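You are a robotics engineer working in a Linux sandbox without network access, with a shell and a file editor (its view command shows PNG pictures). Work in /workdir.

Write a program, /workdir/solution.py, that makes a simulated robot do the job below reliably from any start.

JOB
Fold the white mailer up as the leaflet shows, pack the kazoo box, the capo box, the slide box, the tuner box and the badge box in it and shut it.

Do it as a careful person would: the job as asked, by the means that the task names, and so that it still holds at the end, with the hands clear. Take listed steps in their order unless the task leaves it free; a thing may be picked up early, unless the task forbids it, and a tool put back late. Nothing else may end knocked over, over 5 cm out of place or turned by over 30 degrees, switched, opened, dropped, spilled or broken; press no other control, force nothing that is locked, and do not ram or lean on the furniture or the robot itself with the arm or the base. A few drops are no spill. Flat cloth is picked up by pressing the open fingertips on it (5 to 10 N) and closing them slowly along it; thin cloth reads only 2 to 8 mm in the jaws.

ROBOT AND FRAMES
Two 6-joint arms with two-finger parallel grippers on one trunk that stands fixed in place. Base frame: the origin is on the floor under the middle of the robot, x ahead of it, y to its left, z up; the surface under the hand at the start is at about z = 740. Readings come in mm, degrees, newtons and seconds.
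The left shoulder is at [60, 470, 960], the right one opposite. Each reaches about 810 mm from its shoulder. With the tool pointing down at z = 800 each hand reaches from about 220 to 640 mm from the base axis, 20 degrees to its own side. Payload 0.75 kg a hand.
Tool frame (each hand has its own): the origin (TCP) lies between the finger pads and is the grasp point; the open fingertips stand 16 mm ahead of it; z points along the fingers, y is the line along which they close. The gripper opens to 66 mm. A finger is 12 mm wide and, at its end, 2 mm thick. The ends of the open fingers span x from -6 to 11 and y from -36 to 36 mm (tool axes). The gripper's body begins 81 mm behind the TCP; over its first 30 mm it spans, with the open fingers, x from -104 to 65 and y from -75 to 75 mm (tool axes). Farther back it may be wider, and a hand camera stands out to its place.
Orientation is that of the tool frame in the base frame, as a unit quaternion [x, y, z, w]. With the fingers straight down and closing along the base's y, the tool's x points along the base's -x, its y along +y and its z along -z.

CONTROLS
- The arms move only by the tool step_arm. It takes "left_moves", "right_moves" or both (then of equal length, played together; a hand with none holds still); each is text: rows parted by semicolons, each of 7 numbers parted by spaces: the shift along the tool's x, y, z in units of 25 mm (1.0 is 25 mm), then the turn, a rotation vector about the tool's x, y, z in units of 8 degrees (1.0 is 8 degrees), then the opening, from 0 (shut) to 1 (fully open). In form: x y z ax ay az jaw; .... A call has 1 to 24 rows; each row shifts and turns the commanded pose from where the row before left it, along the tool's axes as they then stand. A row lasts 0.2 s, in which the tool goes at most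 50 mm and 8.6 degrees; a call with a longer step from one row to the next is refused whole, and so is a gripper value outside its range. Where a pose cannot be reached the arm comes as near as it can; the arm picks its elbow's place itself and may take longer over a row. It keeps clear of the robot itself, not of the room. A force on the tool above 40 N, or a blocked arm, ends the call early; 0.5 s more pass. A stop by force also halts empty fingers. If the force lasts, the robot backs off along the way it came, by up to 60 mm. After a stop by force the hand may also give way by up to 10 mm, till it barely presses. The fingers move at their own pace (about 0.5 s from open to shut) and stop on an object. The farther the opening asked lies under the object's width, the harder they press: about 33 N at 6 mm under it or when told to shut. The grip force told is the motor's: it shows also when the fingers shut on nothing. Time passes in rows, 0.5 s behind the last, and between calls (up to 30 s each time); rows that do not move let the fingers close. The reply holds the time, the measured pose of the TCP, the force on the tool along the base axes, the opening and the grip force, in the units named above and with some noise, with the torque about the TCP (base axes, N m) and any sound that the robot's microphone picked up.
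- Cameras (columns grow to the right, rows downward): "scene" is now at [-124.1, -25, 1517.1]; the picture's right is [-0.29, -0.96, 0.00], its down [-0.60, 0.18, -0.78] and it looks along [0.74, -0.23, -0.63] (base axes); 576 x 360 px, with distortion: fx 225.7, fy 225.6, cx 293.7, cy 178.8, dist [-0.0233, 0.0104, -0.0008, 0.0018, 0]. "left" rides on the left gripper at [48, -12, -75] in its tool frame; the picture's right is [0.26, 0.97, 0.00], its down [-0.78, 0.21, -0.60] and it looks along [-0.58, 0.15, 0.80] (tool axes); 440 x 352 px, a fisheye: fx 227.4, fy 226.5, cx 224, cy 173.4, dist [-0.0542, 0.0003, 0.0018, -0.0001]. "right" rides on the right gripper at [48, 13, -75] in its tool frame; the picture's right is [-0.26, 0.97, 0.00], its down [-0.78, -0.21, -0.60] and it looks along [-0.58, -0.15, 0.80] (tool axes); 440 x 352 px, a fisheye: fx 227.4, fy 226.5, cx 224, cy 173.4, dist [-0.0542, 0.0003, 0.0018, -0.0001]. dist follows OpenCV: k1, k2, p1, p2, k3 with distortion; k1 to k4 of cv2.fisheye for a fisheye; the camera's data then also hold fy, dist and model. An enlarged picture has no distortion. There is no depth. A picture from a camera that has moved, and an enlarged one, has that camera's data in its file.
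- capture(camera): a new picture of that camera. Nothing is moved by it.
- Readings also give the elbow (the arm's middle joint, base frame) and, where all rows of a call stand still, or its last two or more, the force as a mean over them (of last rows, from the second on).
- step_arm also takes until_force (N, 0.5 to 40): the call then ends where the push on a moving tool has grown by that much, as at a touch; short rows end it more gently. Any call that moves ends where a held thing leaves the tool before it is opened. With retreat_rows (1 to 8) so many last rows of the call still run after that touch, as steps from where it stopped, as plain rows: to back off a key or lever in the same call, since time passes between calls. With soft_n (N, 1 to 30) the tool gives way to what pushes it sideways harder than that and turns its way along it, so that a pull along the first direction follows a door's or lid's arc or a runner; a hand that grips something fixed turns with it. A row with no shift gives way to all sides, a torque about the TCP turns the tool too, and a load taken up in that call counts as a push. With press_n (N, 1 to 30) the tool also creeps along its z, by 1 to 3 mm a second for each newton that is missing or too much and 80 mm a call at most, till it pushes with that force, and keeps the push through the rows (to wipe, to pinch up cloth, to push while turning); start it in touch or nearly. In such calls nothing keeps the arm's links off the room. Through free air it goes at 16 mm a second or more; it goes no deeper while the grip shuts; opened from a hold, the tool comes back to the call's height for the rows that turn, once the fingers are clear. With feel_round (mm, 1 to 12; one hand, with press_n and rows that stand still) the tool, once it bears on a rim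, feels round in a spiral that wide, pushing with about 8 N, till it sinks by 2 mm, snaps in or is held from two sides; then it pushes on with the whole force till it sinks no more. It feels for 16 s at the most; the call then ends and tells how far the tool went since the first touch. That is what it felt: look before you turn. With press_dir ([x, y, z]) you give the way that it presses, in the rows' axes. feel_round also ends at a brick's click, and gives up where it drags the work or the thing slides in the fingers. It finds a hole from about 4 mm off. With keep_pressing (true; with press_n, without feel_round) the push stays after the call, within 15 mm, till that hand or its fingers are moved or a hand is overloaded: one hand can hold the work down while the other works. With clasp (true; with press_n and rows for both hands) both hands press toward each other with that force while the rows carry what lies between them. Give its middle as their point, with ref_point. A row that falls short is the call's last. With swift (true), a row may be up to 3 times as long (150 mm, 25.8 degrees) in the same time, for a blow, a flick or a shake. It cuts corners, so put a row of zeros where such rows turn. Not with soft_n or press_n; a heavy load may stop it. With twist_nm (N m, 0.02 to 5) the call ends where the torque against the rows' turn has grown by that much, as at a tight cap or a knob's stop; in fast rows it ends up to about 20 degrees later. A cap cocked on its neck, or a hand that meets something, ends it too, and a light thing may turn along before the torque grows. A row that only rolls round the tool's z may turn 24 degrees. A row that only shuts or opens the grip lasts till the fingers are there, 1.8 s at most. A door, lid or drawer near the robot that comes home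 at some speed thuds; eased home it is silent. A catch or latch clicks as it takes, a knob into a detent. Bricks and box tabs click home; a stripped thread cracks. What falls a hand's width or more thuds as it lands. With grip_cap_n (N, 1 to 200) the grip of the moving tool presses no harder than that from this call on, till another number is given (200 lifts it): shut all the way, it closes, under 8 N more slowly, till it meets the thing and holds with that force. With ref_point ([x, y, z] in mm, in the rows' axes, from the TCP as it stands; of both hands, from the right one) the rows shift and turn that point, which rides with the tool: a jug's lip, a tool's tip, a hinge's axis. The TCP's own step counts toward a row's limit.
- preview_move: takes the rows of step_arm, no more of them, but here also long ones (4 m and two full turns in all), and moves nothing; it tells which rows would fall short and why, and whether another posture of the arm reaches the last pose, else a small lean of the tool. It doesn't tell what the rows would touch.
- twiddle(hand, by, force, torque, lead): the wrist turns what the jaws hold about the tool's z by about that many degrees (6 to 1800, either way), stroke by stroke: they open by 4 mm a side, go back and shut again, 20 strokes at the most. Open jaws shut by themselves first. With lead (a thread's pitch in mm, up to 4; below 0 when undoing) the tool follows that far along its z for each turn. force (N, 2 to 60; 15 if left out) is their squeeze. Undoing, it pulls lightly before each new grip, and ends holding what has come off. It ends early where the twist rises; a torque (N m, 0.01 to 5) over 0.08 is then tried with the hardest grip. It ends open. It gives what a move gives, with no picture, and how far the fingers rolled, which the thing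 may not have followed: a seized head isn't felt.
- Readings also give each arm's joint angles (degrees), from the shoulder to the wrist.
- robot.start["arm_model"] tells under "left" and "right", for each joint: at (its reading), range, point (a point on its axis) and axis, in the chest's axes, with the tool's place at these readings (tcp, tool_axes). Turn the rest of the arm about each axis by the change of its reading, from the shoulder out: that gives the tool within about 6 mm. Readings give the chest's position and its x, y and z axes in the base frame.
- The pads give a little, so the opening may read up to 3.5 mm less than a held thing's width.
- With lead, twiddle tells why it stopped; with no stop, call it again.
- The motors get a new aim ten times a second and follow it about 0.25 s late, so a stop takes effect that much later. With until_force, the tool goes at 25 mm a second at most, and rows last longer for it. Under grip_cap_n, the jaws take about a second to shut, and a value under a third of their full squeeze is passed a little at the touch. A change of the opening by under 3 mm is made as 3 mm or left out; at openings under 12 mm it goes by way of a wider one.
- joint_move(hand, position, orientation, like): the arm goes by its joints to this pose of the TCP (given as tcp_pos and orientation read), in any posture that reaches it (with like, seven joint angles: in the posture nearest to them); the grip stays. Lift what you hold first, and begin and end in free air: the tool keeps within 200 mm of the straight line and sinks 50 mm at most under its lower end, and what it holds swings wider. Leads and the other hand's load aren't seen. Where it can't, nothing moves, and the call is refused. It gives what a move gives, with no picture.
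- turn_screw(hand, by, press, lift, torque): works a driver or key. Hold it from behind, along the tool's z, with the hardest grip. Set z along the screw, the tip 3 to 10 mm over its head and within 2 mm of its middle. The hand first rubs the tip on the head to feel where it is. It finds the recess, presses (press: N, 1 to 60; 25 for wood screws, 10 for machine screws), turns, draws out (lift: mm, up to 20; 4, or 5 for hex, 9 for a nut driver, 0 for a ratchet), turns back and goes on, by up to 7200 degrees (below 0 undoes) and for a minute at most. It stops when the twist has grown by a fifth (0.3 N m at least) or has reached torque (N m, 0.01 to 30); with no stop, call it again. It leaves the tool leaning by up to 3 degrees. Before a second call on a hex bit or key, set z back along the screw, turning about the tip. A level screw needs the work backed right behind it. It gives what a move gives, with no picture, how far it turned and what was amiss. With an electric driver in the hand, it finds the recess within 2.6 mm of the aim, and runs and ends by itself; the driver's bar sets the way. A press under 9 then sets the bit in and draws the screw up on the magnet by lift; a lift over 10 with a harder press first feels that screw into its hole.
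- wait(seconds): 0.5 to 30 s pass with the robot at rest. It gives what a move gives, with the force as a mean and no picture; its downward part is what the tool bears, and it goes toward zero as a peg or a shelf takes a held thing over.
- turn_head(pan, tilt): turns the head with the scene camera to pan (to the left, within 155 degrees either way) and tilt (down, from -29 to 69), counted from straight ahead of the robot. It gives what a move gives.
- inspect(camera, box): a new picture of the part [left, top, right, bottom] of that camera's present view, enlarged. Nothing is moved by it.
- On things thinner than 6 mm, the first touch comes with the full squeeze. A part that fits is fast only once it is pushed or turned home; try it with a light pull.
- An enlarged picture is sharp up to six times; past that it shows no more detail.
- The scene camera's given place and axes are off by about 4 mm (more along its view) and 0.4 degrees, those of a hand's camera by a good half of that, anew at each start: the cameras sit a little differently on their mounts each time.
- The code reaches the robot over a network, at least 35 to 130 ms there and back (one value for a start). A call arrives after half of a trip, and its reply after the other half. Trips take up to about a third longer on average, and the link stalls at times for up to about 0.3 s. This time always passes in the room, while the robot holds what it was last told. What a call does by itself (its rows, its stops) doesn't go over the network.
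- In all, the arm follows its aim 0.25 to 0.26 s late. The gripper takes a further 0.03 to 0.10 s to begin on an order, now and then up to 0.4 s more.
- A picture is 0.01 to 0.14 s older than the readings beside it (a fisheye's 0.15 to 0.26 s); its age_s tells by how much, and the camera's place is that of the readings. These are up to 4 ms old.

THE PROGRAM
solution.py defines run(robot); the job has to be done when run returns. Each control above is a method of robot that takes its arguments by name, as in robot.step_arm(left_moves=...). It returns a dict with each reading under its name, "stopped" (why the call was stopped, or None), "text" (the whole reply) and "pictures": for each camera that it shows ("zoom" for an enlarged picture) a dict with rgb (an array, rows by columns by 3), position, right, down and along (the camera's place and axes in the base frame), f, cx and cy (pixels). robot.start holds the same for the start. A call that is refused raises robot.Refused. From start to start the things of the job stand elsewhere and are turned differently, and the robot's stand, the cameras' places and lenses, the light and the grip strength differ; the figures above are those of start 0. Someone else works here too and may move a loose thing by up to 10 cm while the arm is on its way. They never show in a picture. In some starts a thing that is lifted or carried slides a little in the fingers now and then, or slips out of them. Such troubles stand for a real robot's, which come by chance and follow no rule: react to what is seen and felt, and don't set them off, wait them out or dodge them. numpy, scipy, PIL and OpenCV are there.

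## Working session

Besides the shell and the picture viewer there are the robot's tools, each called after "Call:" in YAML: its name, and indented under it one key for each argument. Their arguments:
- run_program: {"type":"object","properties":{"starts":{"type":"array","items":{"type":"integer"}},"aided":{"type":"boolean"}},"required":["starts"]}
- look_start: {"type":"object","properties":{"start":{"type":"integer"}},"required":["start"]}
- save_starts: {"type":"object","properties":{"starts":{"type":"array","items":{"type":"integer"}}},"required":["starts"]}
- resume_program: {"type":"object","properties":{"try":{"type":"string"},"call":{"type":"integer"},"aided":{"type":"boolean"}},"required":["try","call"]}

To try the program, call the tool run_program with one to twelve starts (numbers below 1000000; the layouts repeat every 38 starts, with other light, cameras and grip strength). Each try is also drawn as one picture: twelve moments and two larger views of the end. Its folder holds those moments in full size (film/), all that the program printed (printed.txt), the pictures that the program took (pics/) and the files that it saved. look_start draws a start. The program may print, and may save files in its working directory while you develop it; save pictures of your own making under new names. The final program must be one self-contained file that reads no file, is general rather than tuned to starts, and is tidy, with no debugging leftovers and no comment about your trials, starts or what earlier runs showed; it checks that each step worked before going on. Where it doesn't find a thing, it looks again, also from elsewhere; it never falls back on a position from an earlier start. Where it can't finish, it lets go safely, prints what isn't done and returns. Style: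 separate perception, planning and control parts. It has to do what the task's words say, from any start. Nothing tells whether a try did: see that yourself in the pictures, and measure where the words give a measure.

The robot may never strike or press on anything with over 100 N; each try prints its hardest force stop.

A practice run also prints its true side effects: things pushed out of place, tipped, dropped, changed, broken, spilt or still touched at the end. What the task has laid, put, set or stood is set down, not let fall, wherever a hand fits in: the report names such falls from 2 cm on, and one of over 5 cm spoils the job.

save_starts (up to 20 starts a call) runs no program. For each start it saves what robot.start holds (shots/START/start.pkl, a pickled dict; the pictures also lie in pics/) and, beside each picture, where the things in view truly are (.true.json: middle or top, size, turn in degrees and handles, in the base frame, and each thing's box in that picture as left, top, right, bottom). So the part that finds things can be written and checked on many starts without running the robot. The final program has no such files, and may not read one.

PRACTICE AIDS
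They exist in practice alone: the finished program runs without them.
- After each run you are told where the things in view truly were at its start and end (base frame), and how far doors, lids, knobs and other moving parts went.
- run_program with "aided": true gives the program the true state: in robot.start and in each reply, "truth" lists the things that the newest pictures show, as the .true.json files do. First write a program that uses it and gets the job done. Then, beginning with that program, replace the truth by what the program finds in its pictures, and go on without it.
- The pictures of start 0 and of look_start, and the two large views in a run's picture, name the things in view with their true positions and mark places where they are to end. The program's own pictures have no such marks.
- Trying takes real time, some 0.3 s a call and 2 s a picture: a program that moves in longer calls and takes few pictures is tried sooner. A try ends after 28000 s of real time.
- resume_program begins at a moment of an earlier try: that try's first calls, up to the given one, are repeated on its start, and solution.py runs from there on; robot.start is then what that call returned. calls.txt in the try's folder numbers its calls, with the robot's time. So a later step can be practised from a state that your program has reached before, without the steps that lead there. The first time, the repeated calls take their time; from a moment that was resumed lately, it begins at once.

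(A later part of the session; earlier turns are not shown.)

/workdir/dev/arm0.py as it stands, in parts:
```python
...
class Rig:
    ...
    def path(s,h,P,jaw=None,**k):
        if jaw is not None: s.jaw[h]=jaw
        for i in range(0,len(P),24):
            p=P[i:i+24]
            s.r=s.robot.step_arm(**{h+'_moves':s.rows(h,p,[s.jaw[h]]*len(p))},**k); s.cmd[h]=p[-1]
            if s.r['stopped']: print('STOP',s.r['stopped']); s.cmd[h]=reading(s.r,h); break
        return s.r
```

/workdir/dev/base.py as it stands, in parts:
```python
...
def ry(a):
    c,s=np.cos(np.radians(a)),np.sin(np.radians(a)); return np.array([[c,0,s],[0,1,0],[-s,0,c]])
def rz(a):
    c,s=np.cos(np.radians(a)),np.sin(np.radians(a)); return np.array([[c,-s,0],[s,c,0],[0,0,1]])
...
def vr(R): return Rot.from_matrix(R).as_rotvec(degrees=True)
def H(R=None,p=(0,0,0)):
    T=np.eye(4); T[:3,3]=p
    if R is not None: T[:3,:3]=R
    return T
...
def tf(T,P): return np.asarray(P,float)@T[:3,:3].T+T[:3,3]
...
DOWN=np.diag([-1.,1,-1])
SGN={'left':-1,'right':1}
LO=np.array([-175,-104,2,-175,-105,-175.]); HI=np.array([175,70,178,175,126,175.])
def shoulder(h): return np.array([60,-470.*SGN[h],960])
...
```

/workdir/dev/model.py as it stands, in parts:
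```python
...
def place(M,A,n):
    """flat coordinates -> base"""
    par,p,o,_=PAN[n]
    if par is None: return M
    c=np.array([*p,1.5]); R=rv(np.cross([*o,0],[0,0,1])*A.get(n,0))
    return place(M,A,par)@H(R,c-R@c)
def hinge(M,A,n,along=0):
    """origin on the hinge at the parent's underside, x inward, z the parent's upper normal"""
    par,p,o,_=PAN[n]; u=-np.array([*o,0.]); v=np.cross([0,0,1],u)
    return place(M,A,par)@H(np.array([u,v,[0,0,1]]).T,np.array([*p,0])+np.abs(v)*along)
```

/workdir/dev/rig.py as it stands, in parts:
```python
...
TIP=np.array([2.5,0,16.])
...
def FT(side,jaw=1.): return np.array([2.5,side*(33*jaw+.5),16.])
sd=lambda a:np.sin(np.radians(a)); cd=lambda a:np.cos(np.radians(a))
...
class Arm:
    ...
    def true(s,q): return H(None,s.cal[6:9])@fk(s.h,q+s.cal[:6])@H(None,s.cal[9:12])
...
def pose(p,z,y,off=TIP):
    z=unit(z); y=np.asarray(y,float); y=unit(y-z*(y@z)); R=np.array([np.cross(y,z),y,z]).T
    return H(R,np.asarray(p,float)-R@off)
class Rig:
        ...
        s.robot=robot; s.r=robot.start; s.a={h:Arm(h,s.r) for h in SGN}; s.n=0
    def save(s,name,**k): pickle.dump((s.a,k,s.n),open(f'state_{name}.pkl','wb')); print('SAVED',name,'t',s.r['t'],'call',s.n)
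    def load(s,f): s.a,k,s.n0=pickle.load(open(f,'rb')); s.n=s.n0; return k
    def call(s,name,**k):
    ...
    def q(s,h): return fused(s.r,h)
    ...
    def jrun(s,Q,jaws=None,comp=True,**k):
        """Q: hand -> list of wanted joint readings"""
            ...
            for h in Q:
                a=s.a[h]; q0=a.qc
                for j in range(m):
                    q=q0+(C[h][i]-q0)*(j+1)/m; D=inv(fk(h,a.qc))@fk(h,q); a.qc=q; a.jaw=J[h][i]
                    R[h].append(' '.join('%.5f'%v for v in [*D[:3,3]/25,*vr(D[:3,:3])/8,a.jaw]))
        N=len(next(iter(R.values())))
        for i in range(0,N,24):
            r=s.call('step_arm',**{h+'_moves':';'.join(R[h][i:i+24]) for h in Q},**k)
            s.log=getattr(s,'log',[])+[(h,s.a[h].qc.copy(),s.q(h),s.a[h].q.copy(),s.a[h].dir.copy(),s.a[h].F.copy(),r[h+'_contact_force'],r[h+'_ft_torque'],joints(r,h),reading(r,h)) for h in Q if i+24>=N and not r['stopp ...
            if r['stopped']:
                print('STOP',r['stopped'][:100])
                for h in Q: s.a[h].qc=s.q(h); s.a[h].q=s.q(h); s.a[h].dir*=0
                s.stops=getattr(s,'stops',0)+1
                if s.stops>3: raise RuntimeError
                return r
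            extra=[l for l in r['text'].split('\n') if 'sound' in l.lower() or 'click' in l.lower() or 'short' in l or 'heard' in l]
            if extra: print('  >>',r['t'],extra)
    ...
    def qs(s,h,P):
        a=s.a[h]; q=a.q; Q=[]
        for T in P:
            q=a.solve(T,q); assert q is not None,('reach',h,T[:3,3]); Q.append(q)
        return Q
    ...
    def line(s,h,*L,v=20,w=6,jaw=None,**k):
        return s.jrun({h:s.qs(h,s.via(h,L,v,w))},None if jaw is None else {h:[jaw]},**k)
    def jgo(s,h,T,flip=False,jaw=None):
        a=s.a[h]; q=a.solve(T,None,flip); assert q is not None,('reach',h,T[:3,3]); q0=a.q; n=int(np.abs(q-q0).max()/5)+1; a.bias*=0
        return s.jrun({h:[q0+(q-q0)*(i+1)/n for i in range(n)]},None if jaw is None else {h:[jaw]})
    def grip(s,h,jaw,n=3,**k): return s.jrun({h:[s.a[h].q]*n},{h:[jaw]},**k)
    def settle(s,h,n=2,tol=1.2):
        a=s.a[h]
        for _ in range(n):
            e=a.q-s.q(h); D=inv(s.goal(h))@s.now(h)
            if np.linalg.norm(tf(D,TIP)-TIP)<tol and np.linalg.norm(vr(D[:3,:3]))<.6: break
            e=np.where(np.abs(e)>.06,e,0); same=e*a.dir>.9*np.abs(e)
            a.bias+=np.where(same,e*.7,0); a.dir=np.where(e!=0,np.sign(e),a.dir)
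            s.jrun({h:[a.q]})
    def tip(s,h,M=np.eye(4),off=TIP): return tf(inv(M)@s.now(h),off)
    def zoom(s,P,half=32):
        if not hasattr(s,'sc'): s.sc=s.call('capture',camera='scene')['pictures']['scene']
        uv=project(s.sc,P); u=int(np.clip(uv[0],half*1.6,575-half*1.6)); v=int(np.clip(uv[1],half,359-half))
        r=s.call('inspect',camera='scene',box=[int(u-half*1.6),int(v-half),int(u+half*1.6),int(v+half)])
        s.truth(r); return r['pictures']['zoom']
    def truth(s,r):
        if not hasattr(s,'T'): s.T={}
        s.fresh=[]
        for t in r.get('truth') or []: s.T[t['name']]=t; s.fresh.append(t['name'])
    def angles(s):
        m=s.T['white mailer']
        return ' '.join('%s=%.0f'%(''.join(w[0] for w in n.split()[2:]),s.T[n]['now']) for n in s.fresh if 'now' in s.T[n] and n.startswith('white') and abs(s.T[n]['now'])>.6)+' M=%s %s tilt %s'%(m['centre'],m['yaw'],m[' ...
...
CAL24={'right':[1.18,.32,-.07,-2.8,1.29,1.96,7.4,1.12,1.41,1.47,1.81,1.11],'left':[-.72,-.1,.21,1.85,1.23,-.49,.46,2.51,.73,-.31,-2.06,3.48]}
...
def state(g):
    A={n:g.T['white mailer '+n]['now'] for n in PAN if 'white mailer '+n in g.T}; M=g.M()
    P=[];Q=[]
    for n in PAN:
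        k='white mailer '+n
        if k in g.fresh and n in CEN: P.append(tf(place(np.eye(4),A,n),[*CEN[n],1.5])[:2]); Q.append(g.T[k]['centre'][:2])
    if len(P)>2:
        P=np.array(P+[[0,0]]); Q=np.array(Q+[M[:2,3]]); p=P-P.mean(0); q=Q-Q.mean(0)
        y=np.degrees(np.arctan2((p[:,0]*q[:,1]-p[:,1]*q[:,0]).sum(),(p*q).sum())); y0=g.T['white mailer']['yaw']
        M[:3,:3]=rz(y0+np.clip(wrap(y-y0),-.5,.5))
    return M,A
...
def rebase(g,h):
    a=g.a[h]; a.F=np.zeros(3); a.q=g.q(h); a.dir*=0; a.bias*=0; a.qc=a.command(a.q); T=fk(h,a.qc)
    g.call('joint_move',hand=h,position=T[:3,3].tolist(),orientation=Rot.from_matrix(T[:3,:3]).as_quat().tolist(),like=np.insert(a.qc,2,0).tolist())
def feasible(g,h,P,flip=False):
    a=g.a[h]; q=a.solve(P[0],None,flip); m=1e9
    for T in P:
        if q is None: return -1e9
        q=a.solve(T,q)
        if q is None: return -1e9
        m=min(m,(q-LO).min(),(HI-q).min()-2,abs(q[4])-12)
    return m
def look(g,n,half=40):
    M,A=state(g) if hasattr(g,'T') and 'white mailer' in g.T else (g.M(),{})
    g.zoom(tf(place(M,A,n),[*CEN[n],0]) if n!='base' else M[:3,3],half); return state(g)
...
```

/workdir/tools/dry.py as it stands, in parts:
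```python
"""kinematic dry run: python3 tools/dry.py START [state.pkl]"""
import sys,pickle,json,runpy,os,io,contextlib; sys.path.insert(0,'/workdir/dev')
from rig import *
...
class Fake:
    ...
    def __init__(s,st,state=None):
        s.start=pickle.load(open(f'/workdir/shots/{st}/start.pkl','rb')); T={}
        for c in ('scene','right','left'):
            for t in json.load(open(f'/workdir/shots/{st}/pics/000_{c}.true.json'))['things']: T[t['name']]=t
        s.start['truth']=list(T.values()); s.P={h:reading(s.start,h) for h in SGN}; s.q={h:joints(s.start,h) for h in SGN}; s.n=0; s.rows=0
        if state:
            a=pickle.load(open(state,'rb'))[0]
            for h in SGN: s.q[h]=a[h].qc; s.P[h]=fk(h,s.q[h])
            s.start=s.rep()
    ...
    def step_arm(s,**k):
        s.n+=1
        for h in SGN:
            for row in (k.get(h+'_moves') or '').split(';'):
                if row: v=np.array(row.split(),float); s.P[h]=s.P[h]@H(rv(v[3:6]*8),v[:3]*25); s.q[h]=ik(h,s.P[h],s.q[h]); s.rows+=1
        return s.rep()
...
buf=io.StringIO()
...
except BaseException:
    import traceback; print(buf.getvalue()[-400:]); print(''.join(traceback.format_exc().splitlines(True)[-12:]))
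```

View /workdir/view/a.png

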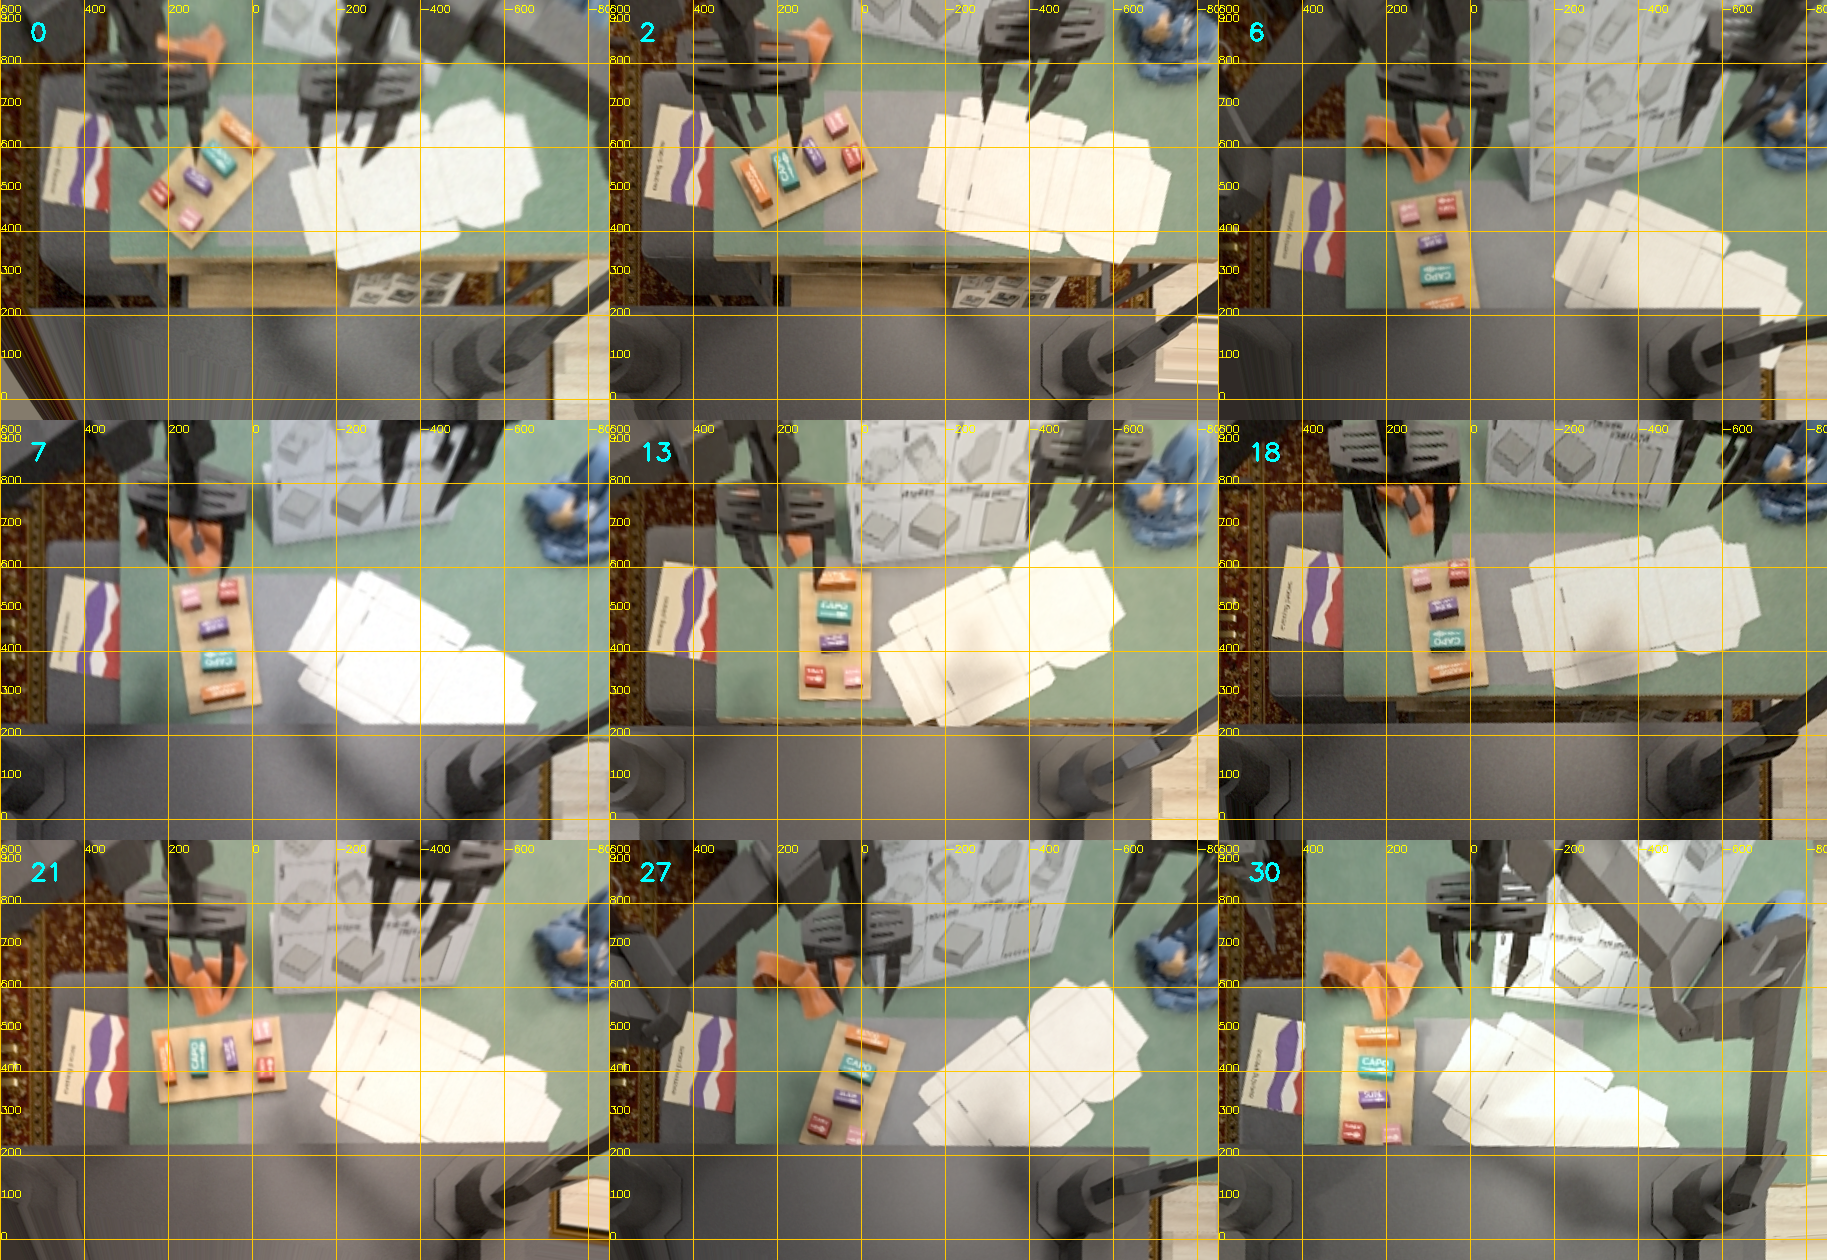

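```bash
cd /workdir; cat >> dev/rig.py <<'E'
def rep(g,h,t,n,*more):
    M,A=look(g,n); print('  ',t,'jaw',g.r[h+'_opening'],g.r[h+'_finger_force'],'F',g.r[h+'_contact_force'],g.angles(),*more); return M,A
E
cat > solution.py <<'E'
import sys; sys.path.insert(0,'/workdir/dev')
from rig import *
def run(robot):
    g=Rig(robot); g.load('/workdir/runs/026_start24/state_5.pkl'); g.truth(robot.start)
    g.zoom([297,-160,740],60); h='right'
    n='left back ear'; M,A=look(g,n); s,t=-1,1
    def W(sg,e,d,dep,z=1.5,A=None):
        P=place(M,{**A,n:e},n); return P@pose([s*(156.8-dep),t*(88.2+d),z],[-s,0,0],[0,0,sg])
    sg=max((1,-1),key=lambda sg:feasible(g,h,[W(sg,e,45,20,A=A) for e in (0,30,60)]))
    g.jgo(h,W(sg,0,45,-50,-16,A),jaw=0.); g.line(h,W(sg,0,45,15,-16,A),v=8); g.settle(h)
    for e in (10,20,30,45):
        g.line(h,W(sg,e,45,15,-7,A),v=3); rep(g,h,e,n)
    g.line(h,W(sg,45,45,-60,-16,A),v=8); rep(g,h,'off',n)
    n='left front ear'; M,A=look(g,n); s,t=-1,-1
    sg=max((1,-1),key=lambda sg:feasible(g,h,[W(sg,e,32,14,A=A) for e in range(0,151,15)]))
    g.jgo(h,W(sg,0,32,-50,A=A),jaw=.4); g.line(h,W(sg,0,32,14,A=A),v=8); g.settle(h); g.grip(h,0,n=5,grip_cap_n=15); rep(g,h,'pinch',n)
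    for e0,e in ((0,30),(30,60),(60,90),(90,120),(120,150)):
        g.jrun({h:g.qs(h,[W(sg,x,32,14,A=A) for x in np.arange(e0+3,e+1,3)])}); rep(g,h,e,n)
    g.grip(h,.25); g.line(h,W(sg,150,32,-60,A=A),v=8); rep(g,h,'off',n)
E
python3 - <<'E'
import re
s=open('/workdir/tools/dry.py').read()
print('ok')
E
python3 tools/dry.py 24 runs/026_start24/state_5.pkl
```

```text
ok

Traceback (most recent call last):
  File "/workdir/tools/dry.py", line 35, in <module>
    with contextlib.redirect_stdout(buf): runpy.run_path('/workdir/solution.py')['run'](f)
                                          ~~~~~~~~~~~~~~~~~~~~~~~~~~~~~~~~~~~~~~~~~~~~~^^^
  File "/workdir/solution.py", line 10, in run
    g.jgo(h,W(sg,0,45,-50,-16,A),jaw=0.); g.line(h,W(sg,0,45,15,-16,A),v=8); g.settle(h)
    ~~~~~^^^^^^^^^^^^^^^^^^^^^^^^^^^^^^^
  File "/workdir/dev/rig.py", line 97, in jgo
    a=s.a[h]; q=a.solve(T,None,flip); assert q is not None,('reach',h,T[:3,3]); q0=a.q; n=int(np.abs(q-q0).max()/5)+1; a.bias*=0
                                             ^^^^^^^^^^^^^
AssertionError: ('reach', 'right', array([ 642.6, -202.3,  724. ]))
```

```bash
cd /workdir; python3 - <<'E'
s=open('dev/rig.py').read()
s=s.replace("pickle.dump((s.a,k,s.n),","pickle.dump((s.a,k,s.n,s.T),").replace("s.a,k,s.n0=pickle.load(open(f,'rb')); s.n=s.n0","s.a,k,s.n0,s.T=pickle.load(open(f,'rb')); s.n=s.n0")
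open('dev/rig.py','w').write(s)
s=open('tools/dry.py').read()
s=s.replace("a=pickle.load(open(state,'rb'))[0]","a,_,_,T=pickle.load(open(state,'rb')); s.start['truth']=[t for t in T.values() if 'now' not in t or t['name'].startswith('white')]")
open('tools/dry.py','w').write(s)
s=open('dev/rig.py').read()
s=s.replace("if len(P)>2:","if len(P)>2 and not os.environ.get('DRY'):")
open('dev/rig.py','w').write(s)
s=open('tools/dry.py').read()
s=s.replace("from rig import *","os.environ['DRY']='1'\nfrom rig import *",1)
open('tools/dry.py','w').write(s)
import sys,pickle,json; sys.path.insert(0,'dev')
from rig import *
a,k,n=pickle.load(open('runs/026_start24/state_5.pkl','rb'))
T={t['name']:t for t in json.load(open('shots/24/pics/000_scene.true.json'))['things']}
T['white mailer']['centre']=[297,-160,742]; T['white mailer left side']['now']=77.3
pickle.dump((a,k,n,T),open('runs/026_start24/state_5.pkl','wb'))
E
python3 tools/dry.py 24 runs/026_start24/state_5.pkl
```

```text
dry ok 18 calls 160 rows
```

Call:
resume_program:
  try: "runs/026_start24"
  call: 117
  aided: true

```text
start 24: the program ran to its end; ended at 281 s after 37 calls; force stops 0; side effects: none; picture: runs/027_start24/film.png
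truly, at the start (base frame, mm): white mailer middle [394.0, -132.0, 741.0], turned -165.0 degrees; kazoo box middle [549.0, 202.0, 760.0], turned -100.0 degrees; white mailer inside top [395.0, -134.0, 743.0], turned -165.0 degrees; capo box middle [478.0, 219.0, 759.0], turned -107.0 degrees; slide box middle [407.0, 236.0, 761.0], turned -98.0 degrees; tuner box middle [342.0, 297.0, 760.0], turned -106.0 degrees; badge box middle [322.0, 211.0, 758.0], turned -99.0 degrees; white mailer front wall middle [364.0, -18.0, 741.0], turned to -0.0 degrees (shut 90.0, open 0.0); order board middle [434.0, 230.0, 744.0], turned -103.0 degrees; white mailer wall top middle [357.0, 11.0, 741.0], turned to -0.0 degrees (shut 90.0, open 0.0); white mailer inner wall middle [349.0, 39.0, 741.0], turned to -0.0 degrees (shut 90.0, open 0.0); white mailer right front ear middle [236.0, -52.0, 741.0], turned to -0.0 degrees (shut 90.0, open 0.0); white mailer right side middle [265.0, -166.0, 741.0], turned to 0.0 degrees (shut 90.0, open 0.0); white mailer left front ear middle [493.0, 15.0, 741.0], turned to -0.0 degrees (shut 90.0, open 0.0); white mailer left side middle [523.0, -99.0, 741.0], turned to 0.0 degrees (shut 90.0, open 0.0); white mailer back wall middle [424.0, -247.0, 741.0], turned to -0.0 degrees (shut 90.0, open 0.0)
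truly, at the end (base frame, mm): white mailer middle [304.0, -174.0, 742.0], turned -162.0 degrees; kazoo box middle [549.0, 202.0, 760.0], turned -100.0 degrees; white mailer inside top [304.0, -176.0, 743.0], turned -162.0 degrees; capo box middle [478.0, 219.0, 759.0], turned -107.0 degrees; slide box middle [407.0, 236.0, 761.0], turned -98.0 degrees; tuner box middle [342.0, 297.0, 760.0], turned -106.0 degrees; badge box middle [322.0, 211.0, 758.0], turned -99.0 degrees; white mailer left front ear middle [359.0, -55.0, 776.0], turned to 74.4 degrees (shut 90.0, open 0.0); white mailer left side middle [414.0, -138.0, 767.0], turned to 69.2 degrees (shut 90.0, open 0.0); white mailer front wall middle [267.0, -62.0, 742.0], turned to -0.0 degrees (shut 90.0, open 0.0); white mailer wall top middle [258.0, -33.0, 742.0], turned to -0.0 degrees (shut 90.0, open 0.0); white mailer inner wall middle [249.0, -6.0, 742.0], turned to 0.0 degrees (shut 90.0, open 0.0); white mailer left back ear middle [450.0, -250.0, 767.0], turned to 1.0 degrees (shut 90.0, open 0.0); white mailer back wall middle [340.0, -287.0, 742.0], turned to -0.3 degrees (shut 90.0, open 0.0); white mailer right front ear middle [141.0, -104.0, 742.0], turned to -0.0 degrees (shut 90.0, open 0.0); white mailer right side middle [177.0, -216.0, 742.0], turned to 0.2 degrees (shut 90.0, open 0.0)
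truly, parts that move: white mailer front wall turns from 90 (shut) to 0 (open) degrees: -0 at the start, -0 to 0.3 on the way, -0 at the end; white mailer wall top turns from 90 (shut) to 0 (open) degrees: -0 at the start, -0.1 to -0 on the way, -0 at the end; white mailer inner wall turns from 90 (shut) to 0 (open) degrees: -0 at the start, -0 to -0 on the way, 0 at the end; white mailer right front ear turns from 90 (shut) to 0 (open) degrees: -0 at the start, -0 to -0 on the way, -0 at the end; white mailer right side turns from 90 (shut) to 0 (open) degrees: 0 at the start, 0 to 0.2 on the way, 0.2 at the end; white mailer left front ear turns from 90 (shut) to 0 (open) degrees: -0 at the start, -1 to 147.1 on the way, 74.4 at the end; white mailer left side turns from 90 (shut) to 0 (open) degrees: 0 at the start, 0 to 134.4 on the way, 69.2 at the end; white mailer back wall turns from 90 (shut) to 0 (open) degrees: -0 at the start, -0.3 to 1 on the way, -0.3 at the end
   10 jaw 0.0 22.8 F [11.1, 4.8, -3.7] lbe=3 ls=77 lfe=-1 M=[293.0, -159.0, 741.0] -165.0 tilt 0
   20 jaw 0.0 22.7 F [11.6, 5.1, -3.7] lbe=5 ls=77 lfe=-1 M=[288.0, -159.0, 741.0] -165.0 tilt 0
   30 jaw 0.0 22.7 F [11.2, 4.7, -2.6] lbe=4 ls=77 lfe=-1 M=[280.0, -156.0, 741.0] -166.0 tilt 0
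   45 jaw 0.0 23.0 F [10.6, 4.9, -2.8] lbe=4 ls=77 lfe=-1 M=[269.0, -153.0, 741.0] -166.0 tilt 0
   off jaw 0.0 23.4 F [-2.5, -0.4, -4.8] lbe=1 ls=77 lfe=-1 M=[268.0, -153.0, 742.0] -167.0 tilt 0
   pinch jaw 2.0 17.8 F [-2.8, -6.1, 1.3] ls=77 lbe=1 M=[266.0, -155.0, 742.0] -166.0 tilt 0
   30 jaw 2.0 17.8 F [11.2, 13.8, -2.7] lfe=28 ls=77 lbe=1 bw=1 M=[270.0, -155.0, 744.0] -165.0 tilt 1
   60 jaw 2.0 18.0 F [8.4, 12.3, -3.0] lfe=57 ls=77 lbe=1 bw=1 M=[271.0, -156.0, 744.0] -165.0 tilt 1
   90 jaw 2.0 16.8 F [9.0, 13.2, -2.8] lfe=87 ls=78 lbe=1 bw=1 M=[273.0, -156.0, 743.0] -165.0 tilt 1
   120 jaw 2.0 18.0 F [4.7, 7.1, -4.8] lfe=117 ls=78 lbe=1 bw=1 M=[275.0, -157.0, 743.0] -165.0 tilt 1
   150 jaw 2.0 16.9 F [-6.8, -7.3, 0.9] lfe=147 ls=78 lbe=1 bw=1 M=[275.0, -156.0, 743.0] -165.0 tilt 1
   off jaw 16.2 0.0 F [-3.1, -1.9, -5.0] lfe=74 ls=69 lbe=1 M=[304.0, -174.0, 742.0] -162.0 tilt 0
```

```bash
cd /workdir; cat > dev/ops.py <<'E'
from rig import *
def drag(g,h,dx,dy,dyaw=0,N=8,jaw=0.,at=(0,0),pr=False):
    M,A=look(g,'base'); arm=g.a[h]; c=tf(M,[*at,0]); o=c[:2]-shoulder(h)[:2]; y=np.r_[-o[1],o[0],0]
    def W(t,z): return pose([c[0]+dx*t,c[1]+dy*t,740+z],[0,0,-1],rz(dyaw*t)@y)
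    g.jgo(h,W(0,90),jaw=jaw); g.line(h,W(0,10),v=12); g.settle(h); g.line(h,W(0,1),v=4)
    arm.F=np.array([0,0,-N*1.]); arm.Fp=TIP; g.grip(h,jaw,2)
    for t in (.5,1):
        g.line(h,W(t,1),v=5,w=1.5)
        if pr: print('   drag',g.r[h+'_contact_force'],g.tip(h)-tf(W(t,1),TIP))
    arm.F=np.zeros(3); g.line(h,W(1,90),v=12); M2,A=look(g,'base'); print('drag',(M2-M)[:2,3],vr(M2[:3,:3]@M[:3,:3].T)[2].round(1),'->',M2[:2,3])
def edge(L,th): return np.array([-L*cd(th)-1.5*sd(th),1.5+L*sd(th)-1.5*cd(th)])
def contact(L,a,th,p):
    """opening at which the outer finger touches the flap"""
    e=np.array([-cd(p),sd(p)]); w=np.array([sd(p),cd(p)]); v=edge(L,th)-[a,3]
    d=v@e-.087*max(v@w,0); n=np.array([-sd(th),-cd(th)])
    return d if th-p<95 else (1.5-np.array([a,1.5])@n)/(e@n)
def room(L,a,th,p):
    v=edge(L,th)+3*np.array([sd(th),cd(th)])-[a,3]; return v@[-cd(p),sd(p)]+.087*(v@[sd(p),cd(p)])
def plan_cycle(L,th,top,lean):
    a=min(64-L*cd(th)-1.5*sd(th),L+9)
    if th<43:
        a=min(a-2.5,14); s=max(L*sd(th)-3,0); path=[]
        for p in np.arange(0,lean+.1,1.5):
            e=np.array([-cd(p),sd(p)]); c=np.array([a,1.5])+s*np.array([sd(p),cd(p)]); b=c@e
            path.append((p,min(-b+np.sqrt(max(b*b-c@c+L*L,0))-.087*s,66)))
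        return a,path
    path=[]
    for t in np.arange(th,top+.1,3.):
        r=min(.62*L,a*.75); tip=np.array([-r*cd(t),1.5+r*sd(t)])+1.5*np.array([-sd(t),-cd(t)])-[a,3]
        p=np.clip(min((t-max(th,60))*.8,np.degrees(np.arctan2(tip[1],-tip[0]))),0,46)
        if t>120:
            while room(L,a,t,p)<2 and p<46: p+=.5
            if room(L,a,t,p)<0: break
        path.append((p,min(contact(L,a,t,p),66)))
    return a,path
def cycle(g,h,n,along,L,top=175,S=11,N=17,lean=55,th=None,frame=None,show=0,ang=None):
    M,A=look(g,n); F=hinge(M,A,frame or n,along); ang=ang or (lambda A:A[n]); th=ang(A) if th is None else th; arm=g.a[h]
    a,path=plan_cycle(L,th,top,lean); flat=th<5; lift=th<43; p0=-3.5 if flat else 0
    def W(sg,x,z,p,d): return F@pose([x,0,z],[-sd(p),0,-cd(p)],[sg,0,0],FT(sg,d/66))
    sg=max((1,-1),key=lambda sg:feasible(g,h,[W(sg,a,80,p0,66)]+[W(sg,a,1,p,d) for p,d in path[::3]]))
    def say(t):
        M,A=look(g,n); print('  ',t,g.tip(h,hinge(M,A,frame or n,along),FT(sg,g.r[h+'_opening']/66)),F[:3,:3].T@g.r[h+'_contact_force'],g.r[h+'_opening'],g.r[h+'_finger_force'],'angle %.0f'%ang(A))
    a0=a if lift else a-10
    g.jgo(h,W(sg,a0,95,p0,66),jaw=1.); g.line(h,W(sg,a0,L*sd(th)+14,p0,66),v=12); g.settle(h)
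    if not lift: g.line(h,W(sg,a0,9,0,66),W(sg,a,9,0,66),v=5)
    g.line(h,W(sg,a,1,p0,66),v=4)
    arm.F=np.array([0,0,-N*.6]); arm.Fp=FT(sg,1)
    if flat:
        for p in np.arange(p0,0,.6):
            g.jrun({h:g.qs(h,[W(sg,a,1,p,66)]*2)}); t=F[:3,1]@g.r[h+'_ft_torque']
            if t<-.1: break
        print('   level',p.round(1)); path=[(x,path[0][1]) for x in np.arange(p+1,0,1.2)]+path
    else: g.grip(h,1.,n=2)
    arm.F=np.array([0,0,-N*1.])
    if lift: g.grip(h,45/66,n=3,grip_cap_n=S)
    for part in np.array_split(np.array(path),max(show,1)):
        r=g.jrun({h:g.qs(h,[W(sg,a,1,p,d) for p,d in part])},{h:[max(d-(12 if lift else 1),0)/66 for p,d in part]},grip_cap_n=S if lift else 30)
        say(part[-1].round())
        if r['stopped']: break
    p=part[-1][0]; d=g.r[h+'_opening']; arm.F=np.array([0,0,-N*.7]); g.stops=0
    back=[(x,y) for x,y in path[::-2] if y>d]
    if lift: back=[(p,x) for x in np.arange(d,66,3.)]; back+=[(x,66) for x in np.arange(p,5,-5)]
    back+=[(back[-1][0],66)]
    g.jrun({h:g.qs(h,[W(sg,a,1,*x) for x in back])},{h:[x[1]/66 for x in back]})
    arm.F=np.zeros(3); g.line(h,W(sg,a-2,6,5,66),W(sg,a-4,100,5,66),v=12,jaw=1.)
    M2,A=look(g,n); print('cycle',n,'a=%.0f'%a,'%.0f -> %.0f'%(th,ang(A)),'moved',(M2-M)[:2,3],'call',g.n); return ang(A)
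def fold(g,h,n,along,L,goal,top,**k):
    M,A=look(g,n); th=(k.get('ang') or (lambda A:A[n]))(A)
    for i in range(7):
        if th>=goal: break
        th=cycle(g,h,n,along,L,top,lean=40 if th<5 else 57,**k)
E
cat > solution.py <<'E'
import sys; sys.path.insert(0,'/workdir/dev')
from ops import *
def run(robot):
    g=Rig(robot); g.truth(robot.start); M=g.M()
    for h in SGN: g.a[h].cal=np.array(CAL24[h]); rebase(g,h)
    L,R='left','right'; h=R; a=g.a[h]
    g.jgo(L,H(DOWN,[250,350,1000]))
    drag(g,h,0,-60,N=5,pr=True); drag(g,h,0,-60,N=20,pr=True); drag(g,h,0,0,-15,N=8,jaw=1.)
    g.save('0')
    fold(g,h,'left side',10,52.3,74,150,show=2)
    g.save('1')
E
python3 - <<'E'
import sys; sys.path.insert(0,'dev')
from ops import *
for L,th in ((52.3,45),(52.3,70),(45,45),(45,72)):
    a,p=plan_cycle(L,th,175,55); print(L,th,round(a),'top',th+3*(len(p)-1),np.array(p)[::4].T.round())
E
python3 tools/dry.py 24
```

```text
52.3 45 26 top 156 [[ 0.  0.  7. 17. 26. 36. 42. 44. 45. 45.]
 [61. 52. 48. 45. 42. 37. 30. 21. 17. 13.]]
52.3 70 45 top 169 [[ 0. 10. 19. 29. 38. 44. 44. 41. 39.]
 [60. 58. 54. 49. 43. 35. 28. 21. 14.]]
45 45 31 top 162 [[ 0.  0.  7. 17. 26. 36. 42. 45. 46. 43.]
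 [61. 54. 50. 48. 44. 40. 34. 25. 20. 15.]]
45 72 49 top 174 [[ 0. 10. 19. 29. 33. 33. 31. 25. 15.]
 [60. 58. 55. 50. 42. 37. 31. 26. 22.]]
   drag [0.2, 0.4, -0.2] [ 4.2  2.9 12.7]
   drag [0.2, 0.4, -0.2] [ 4.1  2.5 11.7]
drag [0. 0.] 0.0 -> [ 394. -132.]
   drag [0.2, 0.4, -0.2] [-3.8 -4.9 -2.7]
   drag [0.2, 0.4, -0.2] [-4.  -4.6 -2.3]
drag [0. 0.] 0.0 -> [ 394. -132.]
drag [0. 0.] 0.0 -> [ 394. -132.]
SAVED 0 t 0.0 call 31
   level -0.5
   [20. 60.] [17.8  1.5 -2.9] [-0.3 -0.3 -0.2] 66.1 0.0 angle 0

                                          ~~~~~~~~~~~~~~~~~~~~~~~~~~~~~~~~~~~~~~~~~~~~~^^^
  File "/workdir/solution.py", line 10, in run
    fold(g,h,'left side',10,52.3,74,150,show=2)
    ~~~~^^^^^^^^^^^^^^^^^^^^^^^^^^^^^^^^^^^^^^^
  File "/workdir/dev/ops.py", line 71, in fold
    th=cycle(g,h,n,along,L,top,lean=40 if th<5 else 57,**k)
  File "/workdir/dev/ops.py", line 57, in cycle
    r=g.jrun({h:g.qs(h,[W(sg,a,1,p,d) for p,d in part])},{h:[max(d-(12 if lift else 1),0)/66 for p,d in part]},grip_cap_n=S if lift else 30)
  File "/workdir/dev/rig.py", line 52, in jrun
    assert (q>LO+1).all() and (q<HI-2.5).all(),('limit',h,q)
           ^^^^^^^^^^^^^^^^^^^^^^^^^^^^^^^^^^^
AssertionError: ('limit', 'right', array([ 44.3,  40.9,  96. , -65.1,  18.9, 179.2]))
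```

```bash
cd /workdir; python3 - <<'E'
s=open('dev/rig.py').read()
s=s.replace("m=min(m,(q-LO).min(),(HI-q).min()-2,abs(q[4])-12)\n    return m","m=min(m,(q-LO).min(),(HI-q).min()-2,abs(q[4])-12); k=max(k,abs(q[5]))\n    return m-.01*k").replace("m=1e9\n","m=1e9; k=0\n")
open('dev/rig.py','w').write(s)
s=open('dev/ops.py').read()
s=s.replace("for p,d in path[::3]]","for p,d in path]")
s=s.replace("g.line(h,W(1,90),v=12); M2","g.line(h,W(1,90),v=12); fake(g,dx=dx,dy=dy); M2")
s=s.replace("    M2,A=look(g,n); print('cycle'","    fake(g,n,th*.6+22)\n    M2,A=look(g,n); print('cycle'")
s=s.replace("def drag(","""def fake(g,n=None,th=0,dx=0,dy=0,dyaw=0):
    if not os.environ.get('DRY'): return
    m=g.T['white mailer']; m['centre'][0]+=dx; m['centre'][1]+=dy; m['yaw']+=dyaw
    if n: g.T.setdefault('white mailer '+n,{})['now']=th if th<50 or n.endswith('ear') else th+15
def drag(""",1)
open('dev/ops.py','w').write(s)
E
python3 tools/dry.py 24
```

```text
   drag [0.2, 0.4, -0.2] [ 4.2  2.9 12.7]
   drag [0.2, 0.4, -0.2] [ 4.1  2.5 11.7]
drag [  0. -60.] 0.0 -> [ 394. -192.]
   drag [0.2, 0.4, -0.2] [-4.2 -4.2 -2. ]
   drag [0.2, 0.4, -0.2] [-4.4 -3.9 -1.8]
drag [  0. -60.] 0.0 -> [ 394. -252.]
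drag [0. 0.] 0.0 -> [ 394. -252.]
SAVED 0 t 0.0 call 31
   level -0.5
   [20. 60.] [18.2  0.5 -2. ] [-0.3 -0.3 -0.2] 66.1 0.0 angle 0

                                          ~~~~~~~~~~~~~~~~~~~~~~~~~~~~~~~~~~~~~~~~~~~~~^^^
  File "/workdir/solution.py", line 10, in run
    fold(g,h,'left side',10,52.3,74,150,show=2)
    ~~~~^^^^^^^^^^^^^^^^^^^^^^^^^^^^^^^^^^^^^^^
  File "/workdir/dev/ops.py", line 76, in fold
    th=cycle(g,h,n,along,L,top,lean=40 if th<5 else 57,**k)
  File "/workdir/dev/ops.py", line 61, in cycle
    r=g.jrun({h:g.qs(h,[W(sg,a,1,p,d) for p,d in part])},{h:[max(d-(12 if lift else 1),0)/66 for p,d in part]},grip_cap_n=S if lift else 30)
  File "/workdir/dev/rig.py", line 54, in jrun
    assert abs(q[4])>10,('singular',h,q)
           ^^^^^^^^^^^^
AssertionError: ('singular', 'right', array([ 31.3,  32.9, 109.7, -57.9,   9.5, -16.9]))
```

```bash
cd /workdir; python3 - <<'E'
s=open('dev/ops.py').read()
old=s[s.index("    def W(sg,x,z,p,d): return F@pose"):s.index("    def say(t):")]
new='''    def pad(o,d): return FT(o[0],d/66)+[-6*np.sign(o[1]),0,0]
    def W(o,x,z,p,d):
        R=pose([0,0,0],[-sd(p),0,-cd(p)],[o[0],0,0])[:3,:3]@ry(o[1]); return F@H(R,[x,0,z]-R@pad(o,d))
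    sg=max([(s,b) for s in (1,-1) for b in (0,8,-8,16,-16,24,-24)],key=lambda sg:min(feasible(g,h,[W(sg,a,80,p0,66)]+[W(sg,a,1,p,d) for p,d in path]),4)-abs(sg[1])*.01)
'''
s=s.replace(old,new).replace("FT(sg,g.r[h+'_opening']/66)","pad(sg,g.r[h+'_opening'])").replace("arm.Fp=FT(sg,1)","arm.Fp=pad(sg,66)").replace("'a=%.0f'%a,","'a=%.0f'%a,sg,").replace("lean=40 if th<5","lean=33 if th<5")
open('dev/ops.py','w').write(s)
E
python3 - <<'E'
import sys; sys.path.insert(0,'/workdir/dev')
from rig import *
R=DOWN@ry(10); print([ (x,(R@[x,0,0])[2].round(1)) for x in (-6,6)])
E
python3 tools/dry.py 24
```

```text
[(-6, np.float64(-1.0)), (6, np.float64(1.0))]
0.2] 66.1 0.0 angle 0
   [33. 59.] [19.2 -0.1 -3.8] [-0.3 -0.3 -0.2] 66.1 0.0 angle 0
cycle left side a=9 (1, 8) 0 -> 22 moved [0. 0.] call 50
   [28. 55.] [23.8  0.1 -4. ] [-0.3 -0.3 -0.2] 66.1 0.0 angle 22
   [57. 48.] [ 31.5   4.1 -23.4] [-0.3 -0.3 -0.2] 66.1 0.0 angle 22
cycle left side a=12 (1, 8) 22 -> 35 moved [0. 0.] call 63
   [28. 48.] [28.5  0.1 -5.6] [-0.3 -0.3 -0.2] 66.1 0.0 angle 35

                                          ~~~~~~~~~~~~~~~~~~~~~~~~~~~~~~~~~~~~~~~~~~~~~^^^
  File "/workdir/solution.py", line 10, in run
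    fold(g,h,'left side',10,52.3,74,150,show=2)
    ~~~~^^^^^^^^^^^^^^^^^^^^^^^^^^^^^^^^^^^^^^^
  File "/workdir/dev/ops.py", line 78, in fold
    th=cycle(g,h,n,along,L,top,lean=33 if th<5 else 57,**k)
  File "/workdir/dev/ops.py", line 63, in cycle
    r=g.jrun({h:g.qs(h,[W(sg,a,1,p,d) for p,d in part])},{h:[max(d-(12 if lift else 1),0)/66 for p,d in part]},grip_cap_n=S if lift else 30)
  File "/workdir/dev/rig.py", line 53, in jrun
    assert tf(a.true(q),BODY)[:,2].min()>744,('table',h,tf(a.true(q),BODY)[:,2].min())
           ^^^^^^^^^^^^^^^^^^^^^^^^^^^^^^^^^
AssertionError: ('table', 'right', np.float64(743.6328699935261))
```

```bash
cd /workdir; sed -i 's/lean=33 if th<5 else 57/lean=33 if th<5 else 52/' dev/ops.py; python3 tools/dry.py 24
```

```text
.1 0.0 angle 22
cycle left side a=12 (1, 8) 22 -> 35 moved [0. 0.] call 63
   [26. 49.] [28.1  0.1 -4.8] [-0.3 -0.3 -0.2] 66.1 0.0 angle 35
   [51. 40.] [ 36.3   3.8 -25.3] [-0.3 -0.3 -0.2] 66.1 0.0 angle 35
cycle left side a=14 (1, 8) 35 -> 43 moved [0. 0.] call 76
   [27. 40.] [42.6  0.1 -6.9] [-0.3 -0.3 -0.2] 66.1 0.0 angle 43
   [44. 14.] [ 45.6  -0.8 -17.8] [-0.3 -0.3 -0.2] 66.1 0.0 angle 43

  File "/workdir/tools/dry.py", line 36, in <module>
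    with contextlib.redirect_stdout(buf): runpy.run_path('/workdir/solution.py')['run'](f)
                                          ~~~~~~~~~~~~~~~~~~~~~~~~~~~~~~~~~~~~~~~~~~~~~^^^
  File "/workdir/solution.py", line 10, in run
    fold(g,h,'left side',10,52.3,74,150,show=2)
    ~~~~^^^^^^^^^^^^^^^^^^^^^^^^^^^^^^^^^^^^^^^
  File "/workdir/dev/ops.py", line 78, in fold
    th=cycle(g,h,n,along,L,top,lean=33 if th<5 else 52,**k)
  File "/workdir/dev/ops.py", line 69, in cycle
    back+=[(back[-1][0],66)]
            ~~~~^^^^
IndexError: list index out of range
```

```bash
cd /workdir; python3 - <<'E'
s=open('tools/dry.py').read()
s=s.replace("s.rows+=1","s.rows+=1; s.start[h+'_opening']=v[6]*66")
s=s.replace("print(buf.getvalue()[-400:]); print(''.join(traceback.format_exc().splitlines(True)[-12:]))","print(buf.getvalue()[-300:]); print(''.join([l for l in traceback.format_exc().splitlines(True) if l.startswith('  File') or l[0]!=' '][-5:]))")
open('tools/dry.py','w').write(s)
s=open('dev/ops.py').read()
s=s.replace("back=[(x,y) for x,y in path[::-2] if y>d]","back=[(p,d)]+[(x,y) for x,y in path[::-2] if y>d]").replace("back=[(p,x) for x in np.arange(d,66,3.)]","back=[(p,x) for x in np.arange(min(d,65),66,3.)]")
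open('dev/ops.py','w').write(s)
E
python3 tools/dry.py 24
```

```text
dry ok 81 calls 639 rows
```

Call:
run_program:
  starts: [24]
  aided: true

```text
start 24: the program ran to its end; ended at 186 s after 130 calls; force stops 0; side effects: none; picture: runs/028_start24/film.png
truly, at the start (base frame, mm): white mailer middle [394.0, -132.0, 741.0], turned -165.0 degrees; kazoo box middle [549.0, 202.0, 760.0], turned -100.0 degrees; white mailer inside top [395.0, -134.0, 743.0], turned -165.0 degrees; capo box middle [478.0, 219.0, 759.0], turned -107.0 degrees; slide box middle [407.0, 236.0, 761.0], turned -98.0 degrees; tuner box middle [342.0, 297.0, 760.0], turned -106.0 degrees; badge box middle [322.0, 211.0, 758.0], turned -99.0 degrees; white mailer front wall middle [364.0, -18.0, 741.0], turned to -0.0 degrees (shut 90.0, open 0.0); order board middle [434.0, 230.0, 744.0], turned -103.0 degrees; white mailer wall top middle [357.0, 11.0, 741.0], turned to -0.0 degrees (shut 90.0, open 0.0); white mailer inner wall middle [349.0, 39.0, 741.0], turned to -0.0 degrees (shut 90.0, open 0.0); white mailer right front ear middle [236.0, -52.0, 741.0], turned to -0.0 degrees (shut 90.0, open 0.0); white mailer right side middle [265.0, -166.0, 741.0], turned to 0.0 degrees (shut 90.0, open 0.0); white mailer left front ear middle [493.0, 15.0, 741.0], turned to -0.0 degrees (shut 90.0, open 0.0); white mailer left side middle [523.0, -99.0, 741.0], turned to 0.0 degrees (shut 90.0, open 0.0); white mailer back wall middle [424.0, -247.0, 741.0], turned to -0.0 degrees (shut 90.0, open 0.0)
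truly, at the end (base frame, mm): white mailer middle [337.0, -245.0, 741.0], turned -166.0 degrees; kazoo box middle [549.0, 202.0, 760.0], turned -100.0 degrees; white mailer inside top [338.0, -247.0, 743.0], turned -166.0 degrees; capo box middle [478.0, 219.0, 759.0], turned -107.0 degrees; slide box middle [407.0, 236.0, 761.0], turned -98.0 degrees; tuner box middle [342.0, 297.0, 760.0], turned -106.0 degrees; badge box middle [322.0, 211.0, 758.0], turned -99.0 degrees; white mailer left side middle [445.0, -218.0, 768.0], turned to 79.2 degrees (shut 90.0, open 0.0); white mailer left back ear middle [475.0, -331.0, 767.0], turned to -0.6 degrees (shut 90.0, open 0.0); white mailer left front ear middle [416.0, -104.0, 767.0], turned to -0.7 degrees (shut 90.0, open 0.0); white mailer back wall middle [367.0, -360.0, 741.0], turned to 0.0 degrees (shut 90.0, open 0.0); white mailer front wall middle [308.0, -131.0, 742.0], turned to 0.0 degrees (shut 90.0, open 0.0); white mailer wall top middle [300.0, -102.0, 742.0], turned to -0.0 degrees (shut 90.0, open 0.0); white mailer inner wall middle [293.0, -74.0, 742.0], turned to -0.0 degrees (shut 90.0, open 0.0); white mailer left lid wing middle [515.0, -442.0, 742.0], turned to 0.1 degrees (shut 90.0, open 0.0); white mailer right side middle [208.0, -279.0, 742.0], turned to 0.3 degrees (shut 90.0, open 0.0)
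truly, parts that move: white mailer front wall turns from 90 (shut) to 0 (open) degrees: -0 at the start, -0 to 0.3 on the way, 0 at the end; white mailer wall top turns from 90 (shut) to 0 (open) degrees: -0 at the start, -0.1 to -0 on the way, -0 at the end; white mailer inner wall turns from 90 (shut) to 0 (open) degrees: -0 at the start, -0 to -0 on the way, -0 at the end; white mailer right front ear turns from 90 (shut) to 0 (open) degrees: -0 at the start, -0 to -0 on the way, -0 at the end; white mailer right side turns from 90 (shut) to 0 (open) degrees: 0 at the start, 0 to 0.3 on the way, 0.3 at the end; white mailer left front ear turns from 90 (shut) to 0 (open) degrees: -0 at the start, -10 to 0.1 on the way, -0.7 at the end; white mailer left side turns from 90 (shut) to 0 (open) degrees: 0 at the start, 0 to 139.1 on the way, 79.2 at the end; white mailer back wall turns from 90 (shut) to 0 (open) degrees: -0 at the start, -0 to 0.1 on the way, 0 at the end
   drag [7.1, 9.8, 1.3] [-2.3  4.2  0.3]
   drag [8.2, 8.9, 0.1] [-2.4  4.8  0.1]
drag [  1. -42.] 0.8 -> [ 395. -174.]
   drag [6.4, 11.5, 11.9] [-4.1  7.1  0.1]
   drag [5.3, 10.7, 12.5] [-2.7  8.7 -0.1]
drag [ -2. -53.] 0.9 -> [ 393. -227.]
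drag [0. 0.] -0.2 -> [ 393. -227.]
SAVED 0 t 41.2 call 35
   level -2.3
   [15. 61.] [ 2.  -1.9  0.8] [-10.8  -3.1   5.4] 54.5 5.2 angle 19
   [33. 59.] [ 0.7 -2.4  0.8] [-11.1  -4.    5.1] 45.5 0.1 angle 4
cycle left side a=9 (1, 8) 0 -> 4 moved [-7. -3.] call 53
   level -2.3
   [15. 61.] [ 4.3 -0.4  0.6] [-12.1  -3.    8.2] 55.7 6.7 angle 24
   [33. 59.] [-2.4 -0.8  1. ] [-10.8  -2.5   7.3] 49.0 8.3 angle 39
cycle left side a=9 (1, 8) 4 -> 14 moved [-10.  -2.] call 70
   [26. 58.] [-2.2 -0.8  0.8] [-11.7  -3.6   7.1] 49.0 10.9 angle 39
   [51. 53.] [-1.7 -1.4  1.5] [-8.2 -0.7 14.5] 47.6 10.8 angle 65
cycle left side a=10 (1, 8) 14 -> 30 moved [-12.  -4.] call 85
   [26. 53.] [-1.  -0.3  1. ] [-11.8  -3.3   7.4] 42.0 6.6 angle 58
   [51. 45.] [-0.2 -0.6  4.9] [-5.6  0.7 19.6] 35.7 9.4 angle 88
cycle left side a=14 (1, 8) 30 -> 43 moved [-13.  -3.] call 100
   [27. 40.] [22.  -1.6  0.6] [-10.9  -4.    8.1] 39.7 0.1 angle 92
   [44. 14.] [18.4 -1.7  1.4] [-1.2  1.1  6.8] 12.5 4.0 angle 135
cycle left side a=25 (1, 8) 43 -> 73 moved [-7. -3.] call 115
   [29. 49.] [48.3 -0.6  0.9] [-4.7 -3.1 12. ] 49.0 0.0 angle 111
STOP stopped in row 13 (right hand): the held thing left the tool; the commanded pose is now the measured
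   [40. 27.] [42.4 -0.2  4.7] [-2.1 -0.6  2.8] 25.2 1.9 angle 139
cycle left side a=47 (1, 8) 73 -> 79 moved [-7. -3.] call 130
SAVED 1 t 185.8 call 130
```

```bash
cd /workdir; grep -n -i "left the" runs/028_start24/*.txt | cut -c1-600; sed -n 120,130p runs/028_start24/calls.txt | cut -c1-900; ls runs/028_start24/pics | tail -12
```

```text
runs/028_start24/printed.txt:27:STOP stopped in row 13 (right hand): the held thing left the tool; the commanded pose is now the measured
120 167.3 s step_arm
121 170.7 s step_arm
122 171.9 s step_arm
123 172.8 s step_arm
124 176.0 s step_arm
125 176.1 s inspect
126 179.8 s step_arm
127 179.8 s inspect
128 183.4 s step_arm
129 185.8 s step_arm
130 185.8 s inspect
136_zoom.json
136_zoom.png
139_zoom.json
139_zoom.png
140_zoom.json
140_zoom.png
151_zoom.json
151_zoom.png
153_zoom.json
153_zoom.png
157_zoom.json
157_zoom.png
```

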